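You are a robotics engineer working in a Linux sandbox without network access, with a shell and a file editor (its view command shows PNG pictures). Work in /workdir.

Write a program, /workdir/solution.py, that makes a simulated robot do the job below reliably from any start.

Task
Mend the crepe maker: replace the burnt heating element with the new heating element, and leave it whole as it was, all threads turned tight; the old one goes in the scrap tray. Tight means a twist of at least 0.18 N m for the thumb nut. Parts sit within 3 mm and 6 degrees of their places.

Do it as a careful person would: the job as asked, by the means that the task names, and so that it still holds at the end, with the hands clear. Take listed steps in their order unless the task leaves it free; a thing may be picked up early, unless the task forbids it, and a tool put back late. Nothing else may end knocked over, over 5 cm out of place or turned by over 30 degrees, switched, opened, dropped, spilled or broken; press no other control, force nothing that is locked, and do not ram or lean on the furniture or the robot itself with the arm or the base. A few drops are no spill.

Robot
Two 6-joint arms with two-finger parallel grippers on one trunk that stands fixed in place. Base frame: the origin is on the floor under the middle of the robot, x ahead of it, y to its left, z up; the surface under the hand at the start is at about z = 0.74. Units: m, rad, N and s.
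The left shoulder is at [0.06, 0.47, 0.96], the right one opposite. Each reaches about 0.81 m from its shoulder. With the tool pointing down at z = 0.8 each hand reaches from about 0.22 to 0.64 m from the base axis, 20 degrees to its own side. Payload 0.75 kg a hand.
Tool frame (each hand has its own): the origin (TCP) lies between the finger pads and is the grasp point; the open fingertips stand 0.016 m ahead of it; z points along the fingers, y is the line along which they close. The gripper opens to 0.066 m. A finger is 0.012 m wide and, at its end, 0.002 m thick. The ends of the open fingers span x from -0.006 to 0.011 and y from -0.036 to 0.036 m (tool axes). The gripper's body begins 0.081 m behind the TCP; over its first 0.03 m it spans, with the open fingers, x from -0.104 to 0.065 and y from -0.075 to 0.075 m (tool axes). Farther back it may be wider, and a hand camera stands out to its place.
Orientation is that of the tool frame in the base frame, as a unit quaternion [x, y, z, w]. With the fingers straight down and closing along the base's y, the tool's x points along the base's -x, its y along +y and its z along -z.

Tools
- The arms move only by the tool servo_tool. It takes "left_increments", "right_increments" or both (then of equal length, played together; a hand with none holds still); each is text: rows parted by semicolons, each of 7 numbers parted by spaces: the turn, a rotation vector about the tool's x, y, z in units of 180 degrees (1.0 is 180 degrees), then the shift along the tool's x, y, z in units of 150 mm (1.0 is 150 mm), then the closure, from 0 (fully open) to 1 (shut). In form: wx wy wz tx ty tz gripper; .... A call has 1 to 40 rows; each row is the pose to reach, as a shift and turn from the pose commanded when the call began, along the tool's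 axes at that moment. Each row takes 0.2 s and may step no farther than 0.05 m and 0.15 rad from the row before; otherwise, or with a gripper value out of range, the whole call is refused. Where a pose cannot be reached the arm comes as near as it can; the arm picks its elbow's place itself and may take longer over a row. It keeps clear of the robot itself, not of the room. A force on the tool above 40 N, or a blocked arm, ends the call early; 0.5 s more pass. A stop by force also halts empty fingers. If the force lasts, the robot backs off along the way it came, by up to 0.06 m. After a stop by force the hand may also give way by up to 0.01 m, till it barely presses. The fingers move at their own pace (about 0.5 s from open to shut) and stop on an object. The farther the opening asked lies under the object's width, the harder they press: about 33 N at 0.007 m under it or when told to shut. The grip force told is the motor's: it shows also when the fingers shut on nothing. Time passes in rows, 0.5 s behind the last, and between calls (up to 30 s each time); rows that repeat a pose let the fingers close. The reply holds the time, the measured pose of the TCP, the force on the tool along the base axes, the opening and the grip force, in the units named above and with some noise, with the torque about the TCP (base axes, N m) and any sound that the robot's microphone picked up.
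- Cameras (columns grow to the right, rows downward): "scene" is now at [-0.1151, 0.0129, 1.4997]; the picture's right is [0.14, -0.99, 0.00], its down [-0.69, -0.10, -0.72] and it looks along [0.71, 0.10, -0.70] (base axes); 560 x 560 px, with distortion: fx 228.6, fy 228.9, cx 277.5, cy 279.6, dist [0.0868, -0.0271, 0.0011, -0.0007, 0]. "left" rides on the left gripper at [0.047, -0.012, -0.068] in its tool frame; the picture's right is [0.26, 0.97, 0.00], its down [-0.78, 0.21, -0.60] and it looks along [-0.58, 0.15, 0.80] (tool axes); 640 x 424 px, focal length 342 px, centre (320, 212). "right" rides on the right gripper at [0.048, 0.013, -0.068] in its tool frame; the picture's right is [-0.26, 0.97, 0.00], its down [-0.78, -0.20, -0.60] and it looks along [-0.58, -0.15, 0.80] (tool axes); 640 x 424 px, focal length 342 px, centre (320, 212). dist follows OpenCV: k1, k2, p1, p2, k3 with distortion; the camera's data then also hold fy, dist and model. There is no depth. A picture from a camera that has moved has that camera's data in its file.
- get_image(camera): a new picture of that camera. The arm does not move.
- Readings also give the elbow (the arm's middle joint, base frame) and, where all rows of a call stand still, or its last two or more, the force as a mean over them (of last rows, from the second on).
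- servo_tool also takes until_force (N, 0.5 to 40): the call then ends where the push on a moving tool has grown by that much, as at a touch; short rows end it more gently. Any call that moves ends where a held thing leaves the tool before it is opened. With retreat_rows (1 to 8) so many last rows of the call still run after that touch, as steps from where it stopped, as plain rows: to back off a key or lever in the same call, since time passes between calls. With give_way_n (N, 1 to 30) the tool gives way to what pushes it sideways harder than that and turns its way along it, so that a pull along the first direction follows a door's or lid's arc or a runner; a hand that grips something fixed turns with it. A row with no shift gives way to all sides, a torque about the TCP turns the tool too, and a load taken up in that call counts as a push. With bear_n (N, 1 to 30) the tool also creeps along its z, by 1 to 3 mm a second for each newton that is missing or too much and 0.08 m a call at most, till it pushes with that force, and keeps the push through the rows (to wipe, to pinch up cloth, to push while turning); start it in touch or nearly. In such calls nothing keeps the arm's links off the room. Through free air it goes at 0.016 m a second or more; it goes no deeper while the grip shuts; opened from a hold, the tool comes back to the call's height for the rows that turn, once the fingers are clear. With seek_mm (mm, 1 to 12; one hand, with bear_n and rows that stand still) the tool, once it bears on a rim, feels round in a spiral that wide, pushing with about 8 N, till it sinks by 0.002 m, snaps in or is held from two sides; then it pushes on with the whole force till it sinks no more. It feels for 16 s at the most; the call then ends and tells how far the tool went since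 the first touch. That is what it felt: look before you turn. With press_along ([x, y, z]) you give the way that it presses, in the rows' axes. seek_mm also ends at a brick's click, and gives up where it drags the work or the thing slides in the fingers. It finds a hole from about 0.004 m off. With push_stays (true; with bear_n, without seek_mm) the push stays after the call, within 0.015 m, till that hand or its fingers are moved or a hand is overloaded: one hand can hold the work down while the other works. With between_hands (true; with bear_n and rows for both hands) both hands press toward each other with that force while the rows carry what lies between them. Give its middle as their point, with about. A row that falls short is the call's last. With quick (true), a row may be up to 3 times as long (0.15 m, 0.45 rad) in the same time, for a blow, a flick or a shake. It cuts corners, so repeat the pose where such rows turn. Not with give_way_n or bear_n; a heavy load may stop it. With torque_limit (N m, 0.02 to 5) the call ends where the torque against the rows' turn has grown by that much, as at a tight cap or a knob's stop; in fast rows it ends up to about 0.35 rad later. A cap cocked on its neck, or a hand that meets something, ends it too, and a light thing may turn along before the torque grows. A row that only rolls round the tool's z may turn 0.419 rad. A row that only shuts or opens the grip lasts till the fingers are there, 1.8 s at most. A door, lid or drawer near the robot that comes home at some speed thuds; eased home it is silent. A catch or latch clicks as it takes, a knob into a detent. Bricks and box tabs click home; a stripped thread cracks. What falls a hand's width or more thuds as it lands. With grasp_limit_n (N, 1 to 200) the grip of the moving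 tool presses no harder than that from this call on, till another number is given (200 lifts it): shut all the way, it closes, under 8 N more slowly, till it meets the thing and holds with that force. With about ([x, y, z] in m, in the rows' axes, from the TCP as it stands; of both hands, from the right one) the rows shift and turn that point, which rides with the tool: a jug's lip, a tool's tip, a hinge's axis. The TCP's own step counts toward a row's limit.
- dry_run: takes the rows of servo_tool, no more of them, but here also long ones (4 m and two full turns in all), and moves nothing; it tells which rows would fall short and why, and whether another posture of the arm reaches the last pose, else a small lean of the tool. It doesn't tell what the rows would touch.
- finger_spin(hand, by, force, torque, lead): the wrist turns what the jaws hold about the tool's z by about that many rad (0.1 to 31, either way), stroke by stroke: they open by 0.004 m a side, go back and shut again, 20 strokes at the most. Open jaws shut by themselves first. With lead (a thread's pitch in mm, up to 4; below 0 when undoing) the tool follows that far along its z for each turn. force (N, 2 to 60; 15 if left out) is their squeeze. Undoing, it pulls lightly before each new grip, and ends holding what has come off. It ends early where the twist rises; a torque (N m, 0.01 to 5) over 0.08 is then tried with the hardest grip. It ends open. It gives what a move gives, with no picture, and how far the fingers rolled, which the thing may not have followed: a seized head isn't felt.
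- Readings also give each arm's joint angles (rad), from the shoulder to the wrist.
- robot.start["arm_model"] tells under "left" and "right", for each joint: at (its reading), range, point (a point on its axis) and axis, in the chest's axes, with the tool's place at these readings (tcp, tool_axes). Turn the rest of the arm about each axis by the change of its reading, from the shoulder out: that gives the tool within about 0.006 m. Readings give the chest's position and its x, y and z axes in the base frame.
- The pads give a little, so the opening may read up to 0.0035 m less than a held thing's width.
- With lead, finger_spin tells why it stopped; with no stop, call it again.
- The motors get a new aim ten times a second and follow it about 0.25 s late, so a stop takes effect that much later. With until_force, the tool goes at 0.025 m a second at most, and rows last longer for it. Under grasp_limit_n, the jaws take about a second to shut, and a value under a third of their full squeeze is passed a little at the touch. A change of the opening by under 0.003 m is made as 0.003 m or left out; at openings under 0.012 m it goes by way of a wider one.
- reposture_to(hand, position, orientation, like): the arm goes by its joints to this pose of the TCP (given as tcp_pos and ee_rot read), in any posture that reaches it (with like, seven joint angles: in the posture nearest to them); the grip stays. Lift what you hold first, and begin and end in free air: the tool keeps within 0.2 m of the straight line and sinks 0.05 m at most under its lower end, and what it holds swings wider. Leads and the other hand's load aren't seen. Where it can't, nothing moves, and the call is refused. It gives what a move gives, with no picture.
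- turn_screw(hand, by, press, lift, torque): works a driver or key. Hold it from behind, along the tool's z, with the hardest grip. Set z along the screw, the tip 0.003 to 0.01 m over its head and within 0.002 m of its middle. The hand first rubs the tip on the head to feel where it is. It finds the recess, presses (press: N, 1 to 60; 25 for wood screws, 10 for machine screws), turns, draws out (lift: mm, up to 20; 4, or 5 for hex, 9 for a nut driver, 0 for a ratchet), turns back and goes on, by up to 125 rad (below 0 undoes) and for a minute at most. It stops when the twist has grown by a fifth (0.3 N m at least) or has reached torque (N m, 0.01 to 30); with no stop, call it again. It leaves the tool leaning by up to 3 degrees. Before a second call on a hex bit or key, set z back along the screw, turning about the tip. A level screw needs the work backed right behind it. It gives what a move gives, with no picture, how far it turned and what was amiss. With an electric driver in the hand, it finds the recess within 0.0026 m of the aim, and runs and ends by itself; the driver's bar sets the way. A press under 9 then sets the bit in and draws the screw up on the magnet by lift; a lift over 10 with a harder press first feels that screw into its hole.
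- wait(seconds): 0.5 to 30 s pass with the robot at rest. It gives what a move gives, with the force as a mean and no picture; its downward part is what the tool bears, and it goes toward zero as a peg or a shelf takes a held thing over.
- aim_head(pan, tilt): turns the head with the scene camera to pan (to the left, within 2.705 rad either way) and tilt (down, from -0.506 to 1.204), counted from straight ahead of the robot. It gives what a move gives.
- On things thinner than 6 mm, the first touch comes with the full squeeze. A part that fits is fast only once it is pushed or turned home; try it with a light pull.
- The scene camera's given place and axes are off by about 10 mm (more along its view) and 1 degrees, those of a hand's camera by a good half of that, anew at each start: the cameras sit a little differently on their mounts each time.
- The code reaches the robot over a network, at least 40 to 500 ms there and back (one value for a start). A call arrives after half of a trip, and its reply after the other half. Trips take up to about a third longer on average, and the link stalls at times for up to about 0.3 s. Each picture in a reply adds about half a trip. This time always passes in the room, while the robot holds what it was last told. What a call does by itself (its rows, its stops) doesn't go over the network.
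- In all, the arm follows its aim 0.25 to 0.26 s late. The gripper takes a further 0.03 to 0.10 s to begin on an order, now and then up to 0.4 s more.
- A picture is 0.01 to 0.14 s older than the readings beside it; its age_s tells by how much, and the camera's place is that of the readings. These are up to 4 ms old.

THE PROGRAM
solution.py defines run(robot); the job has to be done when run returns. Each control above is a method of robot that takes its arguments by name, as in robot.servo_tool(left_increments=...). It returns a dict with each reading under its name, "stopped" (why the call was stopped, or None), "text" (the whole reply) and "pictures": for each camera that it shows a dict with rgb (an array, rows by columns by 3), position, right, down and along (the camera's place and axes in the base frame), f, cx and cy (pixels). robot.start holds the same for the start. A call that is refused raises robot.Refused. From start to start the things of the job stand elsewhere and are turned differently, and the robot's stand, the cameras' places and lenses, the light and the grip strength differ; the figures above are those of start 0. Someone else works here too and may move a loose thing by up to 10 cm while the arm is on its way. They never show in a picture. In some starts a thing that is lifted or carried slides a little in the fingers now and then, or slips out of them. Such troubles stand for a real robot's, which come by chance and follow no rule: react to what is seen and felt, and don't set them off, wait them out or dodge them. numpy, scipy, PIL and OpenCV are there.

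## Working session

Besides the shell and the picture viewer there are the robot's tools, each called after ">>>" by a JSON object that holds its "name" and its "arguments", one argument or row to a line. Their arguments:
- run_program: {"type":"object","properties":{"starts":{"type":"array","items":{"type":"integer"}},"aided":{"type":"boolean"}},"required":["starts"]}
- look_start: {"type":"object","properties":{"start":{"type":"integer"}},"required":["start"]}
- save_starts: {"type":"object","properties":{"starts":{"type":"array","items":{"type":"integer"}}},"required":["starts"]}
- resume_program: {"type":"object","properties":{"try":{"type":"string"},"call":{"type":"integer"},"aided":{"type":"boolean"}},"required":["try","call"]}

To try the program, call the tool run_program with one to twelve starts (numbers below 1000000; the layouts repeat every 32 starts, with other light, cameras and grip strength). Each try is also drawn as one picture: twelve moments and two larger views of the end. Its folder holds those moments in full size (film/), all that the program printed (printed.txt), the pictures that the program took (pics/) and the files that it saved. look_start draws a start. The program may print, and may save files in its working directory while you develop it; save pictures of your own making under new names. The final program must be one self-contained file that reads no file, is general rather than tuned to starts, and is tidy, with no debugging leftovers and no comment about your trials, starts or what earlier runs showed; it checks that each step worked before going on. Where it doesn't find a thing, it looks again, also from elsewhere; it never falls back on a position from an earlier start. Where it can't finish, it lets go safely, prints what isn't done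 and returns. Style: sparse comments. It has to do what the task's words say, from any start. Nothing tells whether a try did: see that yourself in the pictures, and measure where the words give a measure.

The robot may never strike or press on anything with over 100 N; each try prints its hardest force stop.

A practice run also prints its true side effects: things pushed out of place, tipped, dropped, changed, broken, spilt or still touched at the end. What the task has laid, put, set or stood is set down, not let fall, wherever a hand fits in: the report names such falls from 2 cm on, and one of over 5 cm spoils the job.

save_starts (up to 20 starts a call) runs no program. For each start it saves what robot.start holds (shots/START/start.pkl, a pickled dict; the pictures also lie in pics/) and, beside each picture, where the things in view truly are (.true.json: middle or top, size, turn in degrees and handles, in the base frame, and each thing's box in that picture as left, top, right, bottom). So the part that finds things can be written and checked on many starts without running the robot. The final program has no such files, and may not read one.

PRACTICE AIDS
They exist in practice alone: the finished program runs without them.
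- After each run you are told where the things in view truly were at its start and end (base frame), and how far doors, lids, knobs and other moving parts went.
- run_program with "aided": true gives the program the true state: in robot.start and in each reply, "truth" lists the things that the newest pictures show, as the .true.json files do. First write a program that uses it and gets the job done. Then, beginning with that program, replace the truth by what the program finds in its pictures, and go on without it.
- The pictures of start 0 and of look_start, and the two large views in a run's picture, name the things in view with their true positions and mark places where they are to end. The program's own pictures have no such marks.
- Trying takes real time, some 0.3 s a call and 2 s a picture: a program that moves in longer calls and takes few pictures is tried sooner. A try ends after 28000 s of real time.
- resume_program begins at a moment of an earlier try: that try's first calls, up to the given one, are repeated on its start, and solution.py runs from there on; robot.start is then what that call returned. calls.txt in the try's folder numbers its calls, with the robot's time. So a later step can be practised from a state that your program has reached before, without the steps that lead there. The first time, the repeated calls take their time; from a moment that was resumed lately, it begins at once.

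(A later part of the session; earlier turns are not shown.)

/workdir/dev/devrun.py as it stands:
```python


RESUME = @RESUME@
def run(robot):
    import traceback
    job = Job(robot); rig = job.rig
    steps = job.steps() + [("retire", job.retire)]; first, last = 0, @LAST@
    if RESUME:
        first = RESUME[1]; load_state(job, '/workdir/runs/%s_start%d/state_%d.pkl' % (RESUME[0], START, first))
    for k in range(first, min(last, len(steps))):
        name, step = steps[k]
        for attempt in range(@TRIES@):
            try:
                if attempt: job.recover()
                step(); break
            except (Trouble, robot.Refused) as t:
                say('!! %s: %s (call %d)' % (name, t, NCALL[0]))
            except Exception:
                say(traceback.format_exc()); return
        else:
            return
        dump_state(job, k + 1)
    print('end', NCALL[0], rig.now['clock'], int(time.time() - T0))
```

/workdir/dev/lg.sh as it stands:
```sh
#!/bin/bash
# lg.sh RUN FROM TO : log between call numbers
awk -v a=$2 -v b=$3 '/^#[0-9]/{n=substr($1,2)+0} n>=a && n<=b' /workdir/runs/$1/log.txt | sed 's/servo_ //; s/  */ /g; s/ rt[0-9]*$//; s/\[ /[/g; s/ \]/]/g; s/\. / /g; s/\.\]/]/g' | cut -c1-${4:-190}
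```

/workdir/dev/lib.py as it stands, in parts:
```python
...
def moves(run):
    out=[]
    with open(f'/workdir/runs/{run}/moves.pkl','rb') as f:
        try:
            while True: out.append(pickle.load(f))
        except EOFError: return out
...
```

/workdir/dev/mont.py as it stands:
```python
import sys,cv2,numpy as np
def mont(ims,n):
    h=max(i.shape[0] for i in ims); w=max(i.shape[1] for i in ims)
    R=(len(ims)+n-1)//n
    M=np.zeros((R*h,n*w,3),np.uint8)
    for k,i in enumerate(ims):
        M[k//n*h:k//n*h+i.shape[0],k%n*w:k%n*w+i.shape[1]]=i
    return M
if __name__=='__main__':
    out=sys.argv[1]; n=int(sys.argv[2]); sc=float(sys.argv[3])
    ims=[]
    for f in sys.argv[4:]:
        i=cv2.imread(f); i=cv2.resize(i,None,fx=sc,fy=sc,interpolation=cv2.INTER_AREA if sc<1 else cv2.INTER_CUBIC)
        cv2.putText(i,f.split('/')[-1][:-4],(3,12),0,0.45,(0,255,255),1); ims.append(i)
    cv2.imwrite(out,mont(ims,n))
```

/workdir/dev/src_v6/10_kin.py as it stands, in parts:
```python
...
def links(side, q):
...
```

```bash
cd /workdir/dev; cat > /tmp/a.py <<'E'
from lib import *
for c in (104,106,108):
    m=[m for m in moves('019_start163') if m['call']==c][0]
    for q in m['cmd'][-4:]+[m['q']]:
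        A=links(1,q); print(c,np.round(A[4][:3,3],3),np.round(A[5][:3,3],3),np.round(A[5][:3,0],2),np.round(q,2))
E
python3 - < /tmp/a.py; ./lg.sh 019_start163 84 104 150 | sed 's/stops so far.*//' | grep -v '^maker\|^#.* pic' | head -30;  ./lg.sh 019_start163 112 135 150 | sed 's/stops so far.*//' | grep -v '^maker\|^#.* pic' | head -30
```

```text
104 [ 0.166 -0.077  0.956] [ 0.293 -0.079  0.803] [-0.77  0.   -0.64] [ 1.38  0.98  1.   -0.76  1.12  1.71]
104 [ 0.166 -0.076  0.941] [ 0.293 -0.078  0.787] [-0.77  0.   -0.64] [ 1.38  1.01  1.   -0.77  1.11  1.73]
104 [ 0.166 -0.078  0.936] [ 0.294 -0.083  0.782] [-0.77 -0.01 -0.64] [ 1.38  1.03  0.99 -0.78  1.09  1.74]
104 [ 0.166 -0.078  0.93 ] [ 0.294 -0.082  0.777] [-0.77 -0.01 -0.64] [ 1.38  1.04  0.99 -0.78  1.09  1.74]
104 [ 0.168 -0.08   0.945] [ 0.296 -0.085  0.792] [-0.77 -0.02 -0.64] [ 1.38  1.02  0.98 -0.77  1.11  1.74]
106 [ 0.165 -0.078  0.928] [ 0.292 -0.082  0.774] [-0.77 -0.01 -0.64] [ 1.38  1.04  0.99 -0.78  1.09  1.75]
106 [ 0.165 -0.077  0.923] [ 0.292 -0.081  0.769] [-0.77 -0.   -0.64] [ 1.38  1.05  0.99 -0.78  1.08  1.75]
106 [ 0.165 -0.077  0.918] [ 0.291 -0.08   0.764] [-0.77 -0.   -0.64] [ 1.38  1.06  0.99 -0.78  1.07  1.76]
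106 [ 0.164 -0.076  0.912] [ 0.291 -0.079  0.758] [-0.77  0.   -0.63] [ 1.38  1.06  1.   -0.78  1.07  1.76]
106 [ 0.168 -0.075  0.917] [ 0.295 -0.079  0.764] [-0.77 -0.01 -0.64] [ 1.38  1.05  1.   -0.79  1.06  1.77]
108 [ 0.153 -0.075  0.933] [ 0.28  -0.08   0.779] [-0.77 -0.01 -0.64] [ 1.4   1.01  1.03 -0.78  1.09  1.78]
108 [ 0.147 -0.076  0.94 ] [ 0.275 -0.08   0.786] [-0.77 -0.01 -0.64] [ 1.41  0.99  1.04 -0.78  1.1   1.78]
108 [ 0.144 -0.076  0.944] [ 0.271 -0.08   0.79 ] [-0.77 -0.01 -0.64] [ 1.42  0.98  1.04 -0.78  1.11  1.78]
108 [ 0.142 -0.075  0.946] [ 0.269 -0.08   0.792] [-0.77 -0.01 -0.64] [ 1.42  0.98  1.05 -0.78  1.11  1.78]
108 [ 0.153 -0.075  0.928] [ 0.281 -0.077  0.775] [-0.77 -0.   -0.64] [ 1.4   1.02  1.03 -0.79  1.09  1.78]
#85 185.2 right=9 R[373.2 57.7 936.9] F[-7.7, -10.3, -0.9] T[-0.13, 0.04, -0.02] op 65.6/0 
STATE 2 call 86 rt 692
#87 189.3 right=12 R[325.3 -222.9 973.4] F[5.1, 5.1, 0.1] T[0.11, -0.01, 0.06] op 65.6/0 
seek new element 0.84 428 shown 0.90 gap 2.2 [341 -218 749] tilt 6
#89 200.1 right=8 R[325.6 -250.6 966.2] F[5.3, 4.2, 0.8] T[-0.01, 0.06, -0.14] op 65.6/0 
seek new element 0.99 544 shown 1.00 gap 4.9 [341 -227 748] tilt 1
found new element [341.1 -227.1 743.9 -0 -0 -178.3]
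parks {'plate': [370.0, -215.0, -90.0], 'new element': [505.0, 475.0, 90.0], 'burnt element': [340.0, 505.0, 180.0], 'clamp bar': [475.0, 595.0, 0.0],
#91 211.7 right=22 R[200.6 -696.7 987.9] F[4.0, -4.4, 1.3] T[0.01, 0.08, 0.07] op 65.6/0 
#92 220.7 left=40 L[389.9 -69.8 916.9] F[-6.2, 8.8, 0.6] T[0.15, 0.06, -0.03] op 57.9/0 
#93 223.2 left=9 L[340.7 -109.5 784] F[-0.4, -0.4, 2.9] T[0.07, 0.08, -0.06] op 57.9/0 
spot new element 0.91 498 [4.5 -3.8 -4.1 0 -0.3 -0.3]
#95 225.6 left=3 L[339.1 -110.2 785] F[6.5, -8.9, -4.6] T[0.08, 0.09, -0.07] op 57.9/0 
spot new element 0.92 506 [-0.1 -0.2 -0.1 -0 -0.2 -0]
#97 227.5 left=1 L[333.2 -114.1 790.3] F[-0.5, 0.4, -3.8] T[-0.07, -0.06, 0.03] op 57.9/0 
spot new element 0.95 548 [0.2 0.5 -0.6 -0 -0.3 0.1]
#99 230.6 left=7 L[336.5 -140.3 769.4] F[-5.2, 8.9, 2.8] T[-0.1, -0.08, -0.02] op 57.9/0 
#100 231.6 left=1 L[335.4 -140.3 765.1] F[-4.2, 7.7, 3.7] T[0.09, -0.05, -0.16] op 57.9/0 
#101 233.3 left=1 L[334.5 -141.9 765.2] F[-0.3, 3.7, 3.9] T[0.17, 0.04, -0.16] op 39.7/33 
#102 234.7 left=3 L[331.6 -138.9 781.8] F[6.6, -9.7, -7.3] T[-0.01, -0.06, 0.05] op 39.7/33 
load 0.93 355 18 [0.5 -0.9 0.9 0.4 -0.3 -0.1] tilt 1.1
#104 242.3 left=29 L[289 -84.3 794] F[-2.1, 6.8, 2.1] T[0.08, 0.16, 0.02] op 39.7/33 
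#112 262.0 left=13 L[195.9 697.2 973.2] F[3.8, 3.7, 0.0] T[0.06, 0.06, 0.03] op 57.6/0 
#113 268.9 right=30 R[330.7 -100.7 962.7] F[-4.3, -8.0, -2.9] T[0.01, -0.06, 0.09] op 65.6/0 
seek new element 0.92 471 shown 1.00 gap -0.1 [373 -84 744] tilt 1
#115 281.6 right=9 R[365.2 -117.4 956.5] F[5.7, 7.0, 0.2] T[-0.02, 0.08, -0.1] op 65.6/0 
seek new element 0.76 439 shown 0.98 gap 6.3 [377 -85 751] tilt 1
found new element [376.7 -84.9 747.1 -0 -0 -90.2]
parks {'plate': [370.0, -215.0, -90.0], 'new element': [505.0, 475.0, 90.0], 'burnt element': [340.0, 505.0, 180.0], 'clamp bar': [475.0, 595.0, 0.0],
#117 294.2 right=30 R[198.3 -696.8 981.7] F[3.5, -4.7, 1.3] T[0.07, -0.04, 0.11] op 65.6/0 
#118 303.2 left=40 L[300.2 -61.8 908] F[-4.9, 9.4, 0.2] T[-0.05, -0.11, -0.06] op 43.5/0 
#119 305.2 left=6 L[298.4 -55.5 789] F[-1.9, 2.7, 2.5] T[0.04, 0.08, 0.09] op 43.5/0 
spot new element 0.89 452 [-5.6 -4.4 -8.8 0.1 0.6 0.8]
#121 307.5 left=3 L[299.7 -62.1 794.2] F[5.2, -7.7, -3.1] T[0.11, 0.01, -0.11] op 43.5/0 
spot new element 0.88 476 [0.5 -0 -0.9 -0.3 0.4 -0.1]
#123 310.2 left=4 L[301 -79.6 773] F[-4.1, 9.2, 2.0] T[0.11, 0.05, -0.06] op 43.5/0 
#124 311.3 left=1 L[298.3 -78.2 766.2] F[0.6, -0.1, 1.7] T[0.11, 0.08, 0.09] op 43.5/0 
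#125 312.5 left=1 L[297.5 -77.3 765.5] F[0.2, 1.1, 5.8] T[0.26, 0.23, 0.01] op 25.9/33 
#126 313.9 left=3 L[296 -74.8 786.2] F[2.2, -4.0, -6.2] T[-0.06, -0.02, -0.07] op 25.9/33 
load 0.88 347 18 [-1.3 0.3 0.3 0.2 -0.3 0.4] tilt 0.5
#128 323.2 left=38 L[576.8 470.3 774.8] F[-1.2, 1.0, 1.9] T[-0.06, 0.06, -0.03] op 25.9/33 
load 0.97 356 18 [-0.5 -0.6 1 0 0.3 -0.7] tilt 2.6
#130 325.3 left=2 L[579.5 467.3 769] F[-7.1, 1.8, 1.1] T[-0.05, 0.05, -0.01] op 25.9/33 
#131 326.5 left=1 L[581.1 467.3 770] F[-8.6, 2.0, 2.0] T[-0.1, -0.09, -0.06] op 43.8/0 
#132 328.2 left=4 L[580.5 450.8 800.9] F[0.5, 0.2, -3.5] T[0.03, -0.12, 0.0] op 43.8/0 
spot new element 0.94 504 [-6 -1 1.5 -0.2 0.5 -0.9]
STATE 3 call 133 rt 1110
parks {'plate': [370.0, -215.0, -90.0], 'burnt element': [340.0, 490.0, 180.0], 'clamp bar': [475.0, 595.0, 0.0], 'left thumb nut': [505.0, 475.0, -90
#134 335.6 left=28 L[446.1 347.4 903.8] F[0.8, -0.5, 2.5] T[0.03, 0.06, 0.05] op 39.7/0 
spot left thumb nut 0.90 135 [-0.1 0.3 0.7 0.5 0.1 -0]
```

```bash
cd /workdir/dev; ls; wc -l src/*.py; cat build.sh; cat sub.py
```

```text
ba.py
base0.py
base1.py
build.sh
buildd.sh
buildf.sh
devdrop.py
devflip.py
devhead.py
devrun.py
e.py
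ecommon.py
exp.sh
fing.py
fric.py
inner.py
inner2.py
k.py
kerr.py
kerr2.py
kin.py
lay.py
lg.sh
lib.py
mk.pkl
mk.py
mont.py
rep.sh
sim.py
simall.sh
src
src_old
src_v2
src_v3
src_v4
src_v4_bak
src_v5
src_v6
stiff.py
sub.py
t1.py
t10.py
t11.py
t12.py
t13.py
t14.py
t15.py
t16.py
t17.py
t18.py
t19.py
t2.py
t20.py
t21.py
t22.py
t23.py
t24.py
t25.py
t26.py
t27.py
t3.py
t4.py
t5.py
t6.py
t7.py
t8.py
t9.py
tab.py
tab2.py
tables.pkl
vm.py
x1.py
z.py
    88 src/00_head.py
    50 src/10_kin.py
   322 src/20_vision.py
   136 src/30_shapes.py
   337 src/40_arm.py
    77 src/45_table.py
   232 src/50_planner.py
   222 src/55_looking.py
   373 src/60_handling.py
   117 src/65_nuts.py
   353 src/70_job.py
    23 src/90_run.py
  2330 total
#!/bin/bash
# usage: build.sh LAST TRIES [RESUME]   e.g. build.sh 99 3 "('020',5)"
cd /workdir/dev
( cat src/[0-8]*.py devhead.py; sed "s/@LAST@/$1/; s/@TRIES@/$2/; s/@RESUME@/${3:-None}/" devrun.py ) > ../solution.py
python3 -m py_compile ../solution.py
def sub(f,a,b,n=1):
    f=f if '/' in f or f.endswith('.py') else __import__('glob').glob('/workdir/dev/src/'+f+'*')[0]
    s=open(f).read(); assert s.count(a)==n,(f,a,s.count(a)); open(f,'w').write(s.replace(a,b))
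```

```bash
cd /workdir/dev; cat src/00_head.py src/10_kin.py src/20_vision.py
```

```text
"""Replaces the heating element of a crepe maker with two soft arms, guided by the hand cameras."""
import cv2
import numpy as np
from scipy.optimize import least_squares
from scipy.spatial.transform import Rotation

MM = 1e-3
DEG = np.pi / 180
TABLE = 0.74
SIDE = {'left': 1.0, 'right': -1.0}
X, Y, Z = np.eye(3)


# ---------------------------------------------------------------- poses

def tf(p=(0, 0, 0), w=(0, 0, 0)):
    T = np.eye(4)
    T[:3, :3] = cv2.Rodrigues(np.array(w, float))[0]
    T[:3, 3] = p
    return T


def inv(T):
    out = np.eye(4)
    out[:3, :3] = T[:3, :3].T
    out[:3, 3] = -T[:3, :3].T @ T[:3, 3]
    return out


def rx(a):
    return tf(w=(a, 0, 0))


def ry(a):
    return tf(w=(0, a, 0))


def rz(a):
    return tf(w=(0, 0, a))


def up(z):
    return tf((0, 0, z))


def rotvec(T):
    return Rotation.from_matrix(T[:3, :3]).as_rotvec()


def twist(T):
    return np.r_[T[:3, 3], rotvec(T)]


def apply(T, P):
    return np.asarray(P, float) @ T[:3, :3].T + T[:3, 3]


def norm(v):
    return np.linalg.norm(v, axis=-1)


def unit(v):
    return v / (norm(v)[..., None] + 1e-12)


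def wrap(a):
    return (a + np.pi) % (2 * np.pi) - np.pi


def yaw_of(T):
    return np.arctan2(T[1, 0] - T[0, 1], T[0, 0] + T[1, 1])


def tilt_of(T):
    return np.arccos(np.clip(T[2, 2], -1, 1))


def flat(x, y, z, yaw):
    return tf((x, y, z), (0, 0, yaw))


def levelled(T, point):
    """The level pose that leaves a point of a thing where it is."""
    return flat(*apply(T, point), yaw_of(T)) @ tf(-point)


def blend(A, B, t):
    return tf((B - A)[:3, 3] * t) @ A @ tf(w=rotvec(inv(A) @ B) * t)


# ---------------------------------------------------------------- arm geometry

LOW = np.array([-3.0, -1.75, 0.2, -2.4, 0.2, -3.0])
HIGH = np.array([3.0, 1.2, 3.05, 2.4, 2.17, 3.0])
UPPER, FORE, HAND = np.array([0.05955, 0, 0.3]), 0.3, 0.1998


def shoulder(side):
    return np.array([0.06, 0.47 * side, 0.96])


def links(side, q):
    A = [tf(shoulder(side), (0, 0, -side * q[0]))]
    A.append(A[-1] @ ry(q[1]))
    A.append(A[-1] @ tf(UPPER, (0, q[2], 0)))
    A.append(A[-1] @ tf((0, 0, FORE), (0, 0, -side * q[3])))
    A.append(A[-1] @ ry(q[4]))
    A.append(A[-1] @ tf((0, 0, HAND), (0, 0, -side * q[5])))
    return A


def forward(side, q):
    return links(side, q)[-1]


def jacobian(side, q):
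    A = links(side, q)
    axes = np.array([T[:3, 1] if i in (1, 2, 4) else -side * T[:3, 2] for i, T in enumerate(A)])
    return np.c_[np.cross(axes, [(A[-1] - T)[:3, 3] for T in A]), axes].T


def inverse(side, T):
    """Joints for a tool pose, elbow up; NaN where the wrist is out of reach."""
    w = T[:3, 3] - HAND * T[:3, 2] - shoulder(side)
    upper, crook = norm(UPPER), np.arctan2(UPPER[0], UPPER[2])
    cosine = (w @ w - upper ** 2 - FORE ** 2) / (2 * upper * FORE)
    if abs(cosine) > 1:
        return np.full(6, np.nan)
    bend, waist = np.arccos(cosine), np.arctan2(w[1], w[0])
    lift = np.arctan2(norm(w[:2]), w[2]) - np.arctan2(FORE * np.sin(bend), upper + FORE * cosine) - crook
    R = inv(rz(waist) @ ry(lift + bend + crook)) @ T
    return np.array([-side * waist, lift, bend + crook, -side * np.arctan2(R[1, 2], R[0, 2]),
                     np.arccos(np.clip(R[2, 2], -1, 1)), -side * np.arctan2(R[2, 1], -R[2, 0])])


def down(p, yaw=0.0, pitch=0.0):
    """Fingers down. At yaw 0 they close along y and the camera looks along +x; pitch tips them that way."""
    return tf(p) @ rz(yaw) @ ry(np.pi - pitch)


# ---------------------------------------------------------------- fitting outlines to pictures

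# Doubts of a pose, along and about its axes.
TRACKED = np.array([4 * MM] * 3 + [1 * DEG] * 3)
ROUGH = np.array([15 * MM] * 3 + [4 * DEG] * 3)
FAR = np.array([20 * MM, 20 * MM, 8 * MM, 1 * DEG, 1 * DEG, 5 * DEG])
LYING = np.array([8 * MM, 8 * MM, 3 * MM, 0.7 * DEG, 0.7 * DEG, 5 * DEG])
HELD = np.array([3 * MM] * 3 + [4 * DEG] * 3)
LOOSE = np.array([10 * MM] * 3 + [12 * DEG] * 3)


class Shape:
    """Outline samples and hiding solids of a rigid thing. Built in mm, kept in m."""

    def __init__(self, step=1.5):
        self.step, self.data, self.solids = step, np.zeros((0, 17)), []
        self.weight = 1.0

    def curve(self, P, T, length, r=0.0, side=0, faces=None, own=-1):
        row = np.zeros((len(P), 17))
        row[:, :3], row[:, 3:6] = P * MM, T
        row[:, 6:11] = r * MM, side, own, length / len(P) * MM, self.weight
        if faces is not None:
            row[:, 11:] = np.ravel(faces)
        self.data = np.vstack([self.data, row])

    def join(self, other, shift=np.zeros(3)):
        data = other.data.copy()
        data[:, :3] += shift
        data[data[:, 8] >= 0, 8] += len(self.solids)
        self.data = np.vstack([self.data, data])
        self.solids += [(kind, a + shift, b + shift * (1 if kind == 'box' else Z)) for kind, a, b in other.solids]
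        return self

    def line(self, a, b, **kw):
        a, b = np.array(a, float), np.array(b, float)
        n = max(2, int(norm(b - a) / self.step + 0.37))
        self.curve(a + np.outer((np.arange(n) + 0.5) / n, b - a), unit(b - a), norm(b - a), **kw)

    def circle(self, x, y, z, radius, span=(0, 2 * np.pi), **kw):
        length = radius * (span[1] - span[0])
        n = max(10, int(length / self.step + 0.37))
        a = span[0] + (np.arange(n) + 0.5) / n * (span[1] - span[0])
        c, s = np.cos(a), np.sin(a)
        self.curve(np.c_[x + radius * c, y + radius * s, z + 0 * a], np.c_[-s, c, 0 * a], length, **kw)

    def box(self, lo, hi, r=0.0, foot=True):
        lo, hi = np.minimum(lo, hi).astype(float), np.maximum(lo, hi).astype(float)
        self.solids.append(('box', (lo + 0.3 + 0.3 * r) * MM, (hi - 0.3 - 0.3 * r) * MM))
        for k, i, j in ((0, 1, 2), (1, 2, 0), (2, 0, 1)):
            for si, sj in ((-1, -1), (-1, 1), (1, -1), (1, 1)):
                if not foot and ((i == 2 and si < 0) or (j == 2 and sj < 0)):
                    continue
                a = lo + r
                a[i], a[j] = (hi[i] - r if si > 0 else a[i]), (hi[j] - r if sj > 0 else a[j])
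                b = a.copy()
                b[k] = hi[k] - r
                if r == 0:
                    self.line(a, b)
                    continue
                for side in (-1, 1):
                    self.line(a, b, r=r, side=side, faces=(si * np.eye(3)[i], sj * np.eye(3)[j]),
                              own=len(self.solids) - 1)

    def drum(self, x, y, r, z0, z1, foot=True, top=True):
        self.solids.append(('drum', np.array([x, y, z0 + 0.2]) * MM, np.array([r - 0.3, 0, z1 - 0.2]) * MM))
        for z in [z0] * foot + [z1] * top:
            self.circle(x, y, z, r)
        for side in (-1, 1):
            self.line((x, y, z0), (x, y, z1), r=r, side=side, own=len(self.solids) - 1)

    def hides(self, P, eye, own=-1):
        hidden = np.zeros(len(P), bool)
        D = eye - P
        D[np.abs(D) < 1e-9] = 1e-9
        for k, (kind, a, b) in enumerate(self.solids):
            t0, t1 = (a - P) / D, (b - P) / D
            near, far = np.minimum(t0, t1), np.maximum(t0, t1)
            if kind == 'box':
                near, far = near.max(1), far.min(1)
            else:
                o, d = P[:, :2] - a[:2], D[:, :2]
                dd = (d * d).sum(1)
                mid = -(o * d).sum(1) / dd
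                half2 = mid ** 2 - ((o * o).sum(1) - b[0] ** 2) / dd
                half = np.where(half2 > 0, np.sqrt(np.abs(half2)), -1.0)
                near, far = np.maximum(near[:, 2], mid - half), np.minimum(far[:, 2], mid + half)
            hidden |= (far > np.maximum(near, 0)) & (near < 1) & (own != k)
        return hidden

    def distance(self, P):
        """How far points lie outside the solids."""
        return np.min([np.maximum(a - P, P - b).max(1) if kind == 'box' else
                       np.max([norm(P[:, :2] - a[:2]) - b[0], a[2] - P[:, 2], P[:, 2] - b[2]], 0)
                       for kind, a, b in self.solids], 0)

    def cloud(self, T=np.eye(4)):
        return apply(T, self.data[::3, :3])

    def points(self, eye):
        d = self.data
        P, T, r = d[:, :3], d[:, 3:6], d[:, 6]
        across = eye - P
        across -= T * (across * T).sum(1)[:, None]
        sine = np.clip(r / (norm(across) + 1e-9), 0, 1)[:, None]
        across = unit(across)
        n = d[:, 7:8] * np.cross(T, across) * np.sqrt(1 - sine ** 2) + across * sine
        facing = ((n * d[:, 11:14]).sum(1) >= 0) & ((n * d[:, 14:17]).sum(1) >= 0)
        return P + r[:, None] * n, facing


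class Picture:
    """A camera picture with its lens, edge maps and a mask of the pixels that may be used."""

    def __init__(self, raw):
        self.rgb = np.ascontiguousarray(raw['rgb'])
        self.K = np.array([[raw['f'], 0, raw['cx']], [0, raw.get('fy', raw['f']), raw['cy']], [0, 0, 1.0]])
        if 'dist' in raw:
            self.rgb = cv2.undistort(self.rgb, self.K, np.array(raw['dist'], float))
        self.h, self.w = self.rgb.shape[:2]
        self.pose = tf(raw['position'], Rotation.from_matrix(np.c_[raw['right'], raw['down'], raw['along']]).as_rotvec())
        level = np.percentile(self.rgb[..., 1], 80) + 10.0
        self.soft = cv2.GaussianBlur(np.sqrt((self.rgb.astype(np.float32) + 4) / level), (0, 0), 0.8)
        self.free = np.ones((self.h, self.w), np.uint8)
        self.maps = {}

    def project(self, P):
        return P[..., :2] / np.maximum(P[..., 2:], 1e-3) * self.K.diagonal()[:2] + self.K[:2, 2] - 0.5

    def ray(self, uv):
        uv = np.asarray(uv, float)
        return np.concatenate([(uv + 0.5 - self.K[:2, 2]) / self.K.diagonal()[:2], np.ones_like(uv[..., :1])], -1)

    def on_level(self, uv, z):
        d = self.ray(uv) @ self.pose[:3, :3].T
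        return self.pose[:3, 3] + d * ((z - self.pose[2, 3]) / np.minimum(d[..., 2:], -1e-3))

    def pixel(self, P):
        return self.project(apply(inv(self.pose), P))

    def usable(self, uv, margin=3):
        u, v = np.round(uv[..., 0]).astype(int), np.round(uv[..., 1]).astype(int)
        inside = (u >= margin) & (u < self.w - margin) & (v >= margin) & (v < self.h - margin)
        return inside & (self.free[np.clip(v, 0, self.h - 1), np.clip(u, 0, self.w - 1)] > 0)

    def blank(self, shape, T):
        """Leaves out the edges of a thing that is known to be at the pose T."""
        for u, v in outline(self, shape, inv(self.pose) @ T, spacing=2.0)[2]:
            cv2.circle(self.free, (round(u), round(v)), 2, 0, -1)
        self.maps = {}

    def sample(self, uv, image=None):
        uv = uv.astype(np.float32)
        return cv2.remap(self.soft if image is None else image, uv[..., 0], uv[..., 1], cv2.INTER_LINEAR,
                         borderMode=cv2.BORDER_REPLICATE)

    def edge_maps(self, blur):
        """Nearness to an edge, for each of twelve directions."""
        if blur not in self.maps:
            soft = cv2.GaussianBlur(self.soft, (0, 0), 0.6)
            gx, gy = cv2.Sobel(soft, -1, 1, 0, scale=0.125), cv2.Sobel(soft, -1, 0, 1, scale=0.125)
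            xx, yy, xy = (cv2.GaussianBlur(g.sum(2), (0, 0), 1) for g in (gx * gx, gy * gy, gx * gy))
            angle = 0.5 * np.arctan2(2 * xy, xx - yy)
            size = np.sqrt(np.hypot(xx - yy, 2 * xy))
            size = size ** 2 / (size ** 2 + 0.035 ** 2) * self.free
            grow = cv2.getStructuringElement(cv2.MORPH_ELLIPSE, (blur | 1, blur | 1))
            maps = []
            for k in range(12):
                m = (size * np.cos(angle - k * np.pi / 12) ** 24).astype(np.float32)
                m = cv2.GaussianBlur(cv2.dilate(m, grow), (0, 0), max(0.5, blur / 2.5))
                maps.append(np.pad((m - 0.6 * cv2.blur(m, (41, 41))) * self.free, 1))
            self.maps[blur] = np.array(maps)
        return self.maps[blur]

    def support(self, uv, normal, blur):
        k = np.round(np.arctan2(normal[..., 1], normal[..., 0]) * 12 / np.pi).astype(int) % 12
        u = np.clip(uv[..., 0] + 1.5, 0, self.w + 1).astype(int)
        v = np.clip(uv[..., 1] + 1.5, 0, self.h + 1).astype(int)
        return self.edge_maps(blur)[k, v, u]

    def edges_near(self, uv, normal, reach):
        """Offsets along the normals, and strengths, of the edges that cross them."""
        pitch = 0.5 if reach < 5 else 1.0
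        s = np.arange(-reach - 1.5, reach + 1.6, pitch)
        line = uv[:, None] + s[None, :, None] * normal[:, None]
        along = normal[:, None, ::-1] * (1, -1)
        profile = sum(self.sample(line + t * along) for t in (-1.5, 0, 1.5)) / 3
        g = norm(profile[:, 2:] - profile[:, :-2]) / (2 * pitch)
        a, b, c = g[:, :-2], g[:, 1:-1], g[:, 2:]
        peak = (b > a) & (b >= c) & (b > 0.012) & self.usable(line[:, 2:-2], 1)
        offset = s[2:-2] + pitch * np.clip(0.5 * (a - c) / np.minimum(a - 2 * b + c, -1e-9), -0.5, 0.5)
        return offset, np.where(peak, b ** 2 / (b ** 2 + 0.03 ** 2) * np.sqrt(b / (g.max(1)[:, None] + 1e-9)), 0)


def outline(pic, shape, T, others=(), spacing=3.0, margin=None):
    """The visible samples of a shape at pose T in the camera: rows, points, pixels, normals, weights."""
    eye = inv(T)[:3, 3]
    P, ok = shape.points(eye)
    C = apply(T, P)
    uv = pic.project(C)
    run = pic.project(C + shape.data[:, 9:10] * (shape.data[:, 3:6] @ T[:3, :3].T)) - uv
    length = np.minimum(norm(run), spacing)
    ok &= (C[:, 2] > 0.02) & (np.diff(np.floor(np.cumsum(length) / spacing + 1e-6), prepend=0) > 0)
    ok &= pic.usable(uv) if margin is None else (np.abs(uv - pic.K[:2, 2]) < pic.K[:2, 2] + margin).all(1)
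    rows = np.flatnonzero(ok)
    rows = rows[~shape.hides(P[rows], eye, shape.data[rows, 8])]
    for other, place in others:
        back = inv(place)
        rows = rows[~other.hides(apply(back, C[rows]), back[:3, 3])]
    return rows, P[rows], uv[rows], unit(run[rows])[:, ::-1] * (1, -1), shape.data[rows, 10]


class Fit:
    """A pose in a camera, how sure it is, and how much of the outline the picture bears out."""

    def __init__(self, T, info, share=0.0, count=0.0):
        self.T, self.info, self.share, self.count = T, info, share, count
        self.merit = count * (2 - 1 / max(share, 0.01))


def refine(pic, shape, T, spread, others=(), reaches=(12, 8, 5, 3, 2), prior=None):
    """Pulls the outline onto the picture's edges. spread: doubt of the prior along and about the shape's axes."""
    prior = T if prior is None else prior
    stiff = np.diag(1 / np.square(spread)) if np.ndim(spread) == 1 else spread
    fit = Fit(T, np.zeros((6, 6)))
    for reach in reaches:
        rows, P, uv, normal, weight = outline(pic, shape, T, others)
        if len(rows) < 6:
            return Fit(T, np.zeros((6, 6)))
        offset, strength = pic.edges_near(uv, normal, reach)
        for scale in (reach / 1.5, reach / 2.2, reach / 3, reach / 3):
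            C = apply(T, P)
            miss = offset - ((pic.project(C) - uv) * normal).sum(1)[:, None]
            vote = strength / (1 + (miss / scale) ** 2) ** 2
            best = vote.argmax(1)[:, None]
            miss, vote = np.take_along_axis(miss, best, 1)[:, 0], np.take_along_axis(vote, best, 1)[:, 0]
            slope = np.c_[normal, -(normal * C[:, :2]).sum(1) / C[:, 2]] * (pic.K[0, 0] / C[:, 2:]) @ T[:3, :3]
            J = np.c_[slope, np.cross(P, slope)]
            w = vote * weight / (1.0 + scale ** 2)
            info = J.T @ (J * w[:, None])
            step = np.linalg.solve(info + stiff, J.T @ (w * miss) - stiff @ twist(inv(prior) @ T))
            T = T @ tf(step[:3], step[3:])
        good = ((strength > 0.2) & (np.abs(miss[:, None] + offset - np.take_along_axis(offset, best, 1)) < 1.3)).any(1)
        fit = Fit(T, info, float(good @ weight / weight.sum()), float(good @ weight))
    return fit


def swing(pic, shape, T, others=(), reach=48, rolls=(0,), zooms=(1,), keep=3):
    """Poses that fit best when the camera is swung by up to reach pixels."""
    blur = 5 if reach > 20 else 3
    steps = np.arange(-reach, reach + 1, blur - 1.0)
    shifts = np.stack(np.meshgrid(steps, steps), -1).reshape(-1, 2)
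    rows, P, uv, normal, weight = outline(pic, shape, T, others, spacing=6.0, margin=60)
    if len(rows) < 6:
        return [T]
    C = apply(T, P)
    middle = unit(unit(C).mean(0))
    turns = Rotation.from_rotvec(np.c_[-shifts[:, 1], shifts[:, 0], 0 * shifts[:, 0]] / pic.K[0, 0]).as_matrix()
    found = []
    for roll in rolls:
        for zoom in zooms:
            move = tf(middle * (zoom - 1) * norm(C).mean(), middle * roll)
            score = pic.support(pic.project(apply(move, C) @ turns.transpose(0, 2, 1)), normal, blur) @ weight
            grid = score.reshape(len(steps), -1).astype(np.float32)
            for k in np.flatnonzero(grid == cv2.dilate(grid, np.ones((3, 3)))):
                found.append((score[k], k, move))
    found.sort(key=lambda f: -f[0])
    return [tf(w=Rotation.from_matrix(turns[k]).as_rotvec()) @ move @ T for _, k, move in found[:keep]]


def find(pic, shape, T, spread, others=(), reach=18):
    """Fits a shape that is expected near the pose T, given in the base frame like those of the things that hide it."""
    back = inv(pic.pose)
    T, others = back @ T, [(other, back @ P) for other, P in others]
    steps = np.arange(-(reach // 40), reach // 40 + 1)
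    starts = [T] + swing(pic, shape, T, others, reach, 0.06 * steps, 1 + 0.045 * steps, keep=len(steps) + 1)
    return max((refine(pic, shape, S, spread, others, prior=T) for S in starts), key=lambda f: f.count)


def scan(pic, shape, poses, size, blur, keep=6, face_on=0.0):
    """Those of the poses, each shifted level by up to size, that fit the picture best; four to a place at most.
    face_on is the least cosine between a pose's z axis and the line of sight."""
    back = inv(pic.pose)
    pitch = (blur - 1) * max((back @ poses[0])[2, 3], 0.1) / pic.K[0, 0]
    axes = [np.arange(-half, half + pitch, pitch) for half in np.broadcast_to(size, 2)]
    grid = np.stack(np.meshgrid(*axes, [0.0], indexing='ij'), -1).reshape(-1, 3)
    found, best = [], []
    for pose in poses:
        rows, P, uv, normal, weight = outline(pic, shape, back @ pose, spacing=4.0, margin=np.inf)
        if len(rows) < 6:
            continue
        few = slice(None, None, len(rows) // 90 + 1)
        C = (apply(back @ pose, P[few])[None] + (grid @ back[:3, :3].T)[:, None]).astype(np.float32)
        score = pic.support(pic.project(C), normal[few], blur) @ weight[few] / weight[few].sum()
        score *= np.abs(unit(C.mean(1)) @ (back @ pose)[:3, 2]) >= face_on
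        field = score.reshape(len(axes[0]), -1).astype(np.float32)
        peaks = np.flatnonzero(field == cv2.dilate(field, np.ones((5, 5))))
        found += [(score[k], tf(grid[k]) @ pose) for k in peaks[np.argsort(-score[peaks])[:4]]]
    for _, T in sorted(found, key=lambda f: -f[0]):
        if len(best) < keep and sum(norm(pic.pixel(T[:3, 3]) - pic.pixel(B[:3, 3])) < 4 * blur for B in best) < 4:
            best.append(T)
    return best


def spin(pic, shape, core, T):
    """Fits the round core of a shape near T, and turns the shape about it to where it fits best."""
    T = find(pic, core, T, LOOSE).T

    def score(turned):
        rows, P, uv, normal, weight = outline(pic, shape, turned, margin=np.inf)
        return (pic.support(uv, normal, 7) - 0.25 * pic.usable(uv)) @ weight / (weight.sum() + 1e-9)

    return pic.pose @ max((T @ rz(a) for a in np.arange(0, 360, 4) * DEG), key=score)


def in_view(pic, shape, T, others):
    """The share of a shape's outline that shows in the usable part of the picture."""
    back = inv(pic.pose)
    shown = outline(pic, shape, back @ T, [(other, back @ P) for other, P in others])[4]
    return shown.sum() / (outline(pic, shape, back @ T, margin=np.inf)[4].sum() + 1e-9)
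```

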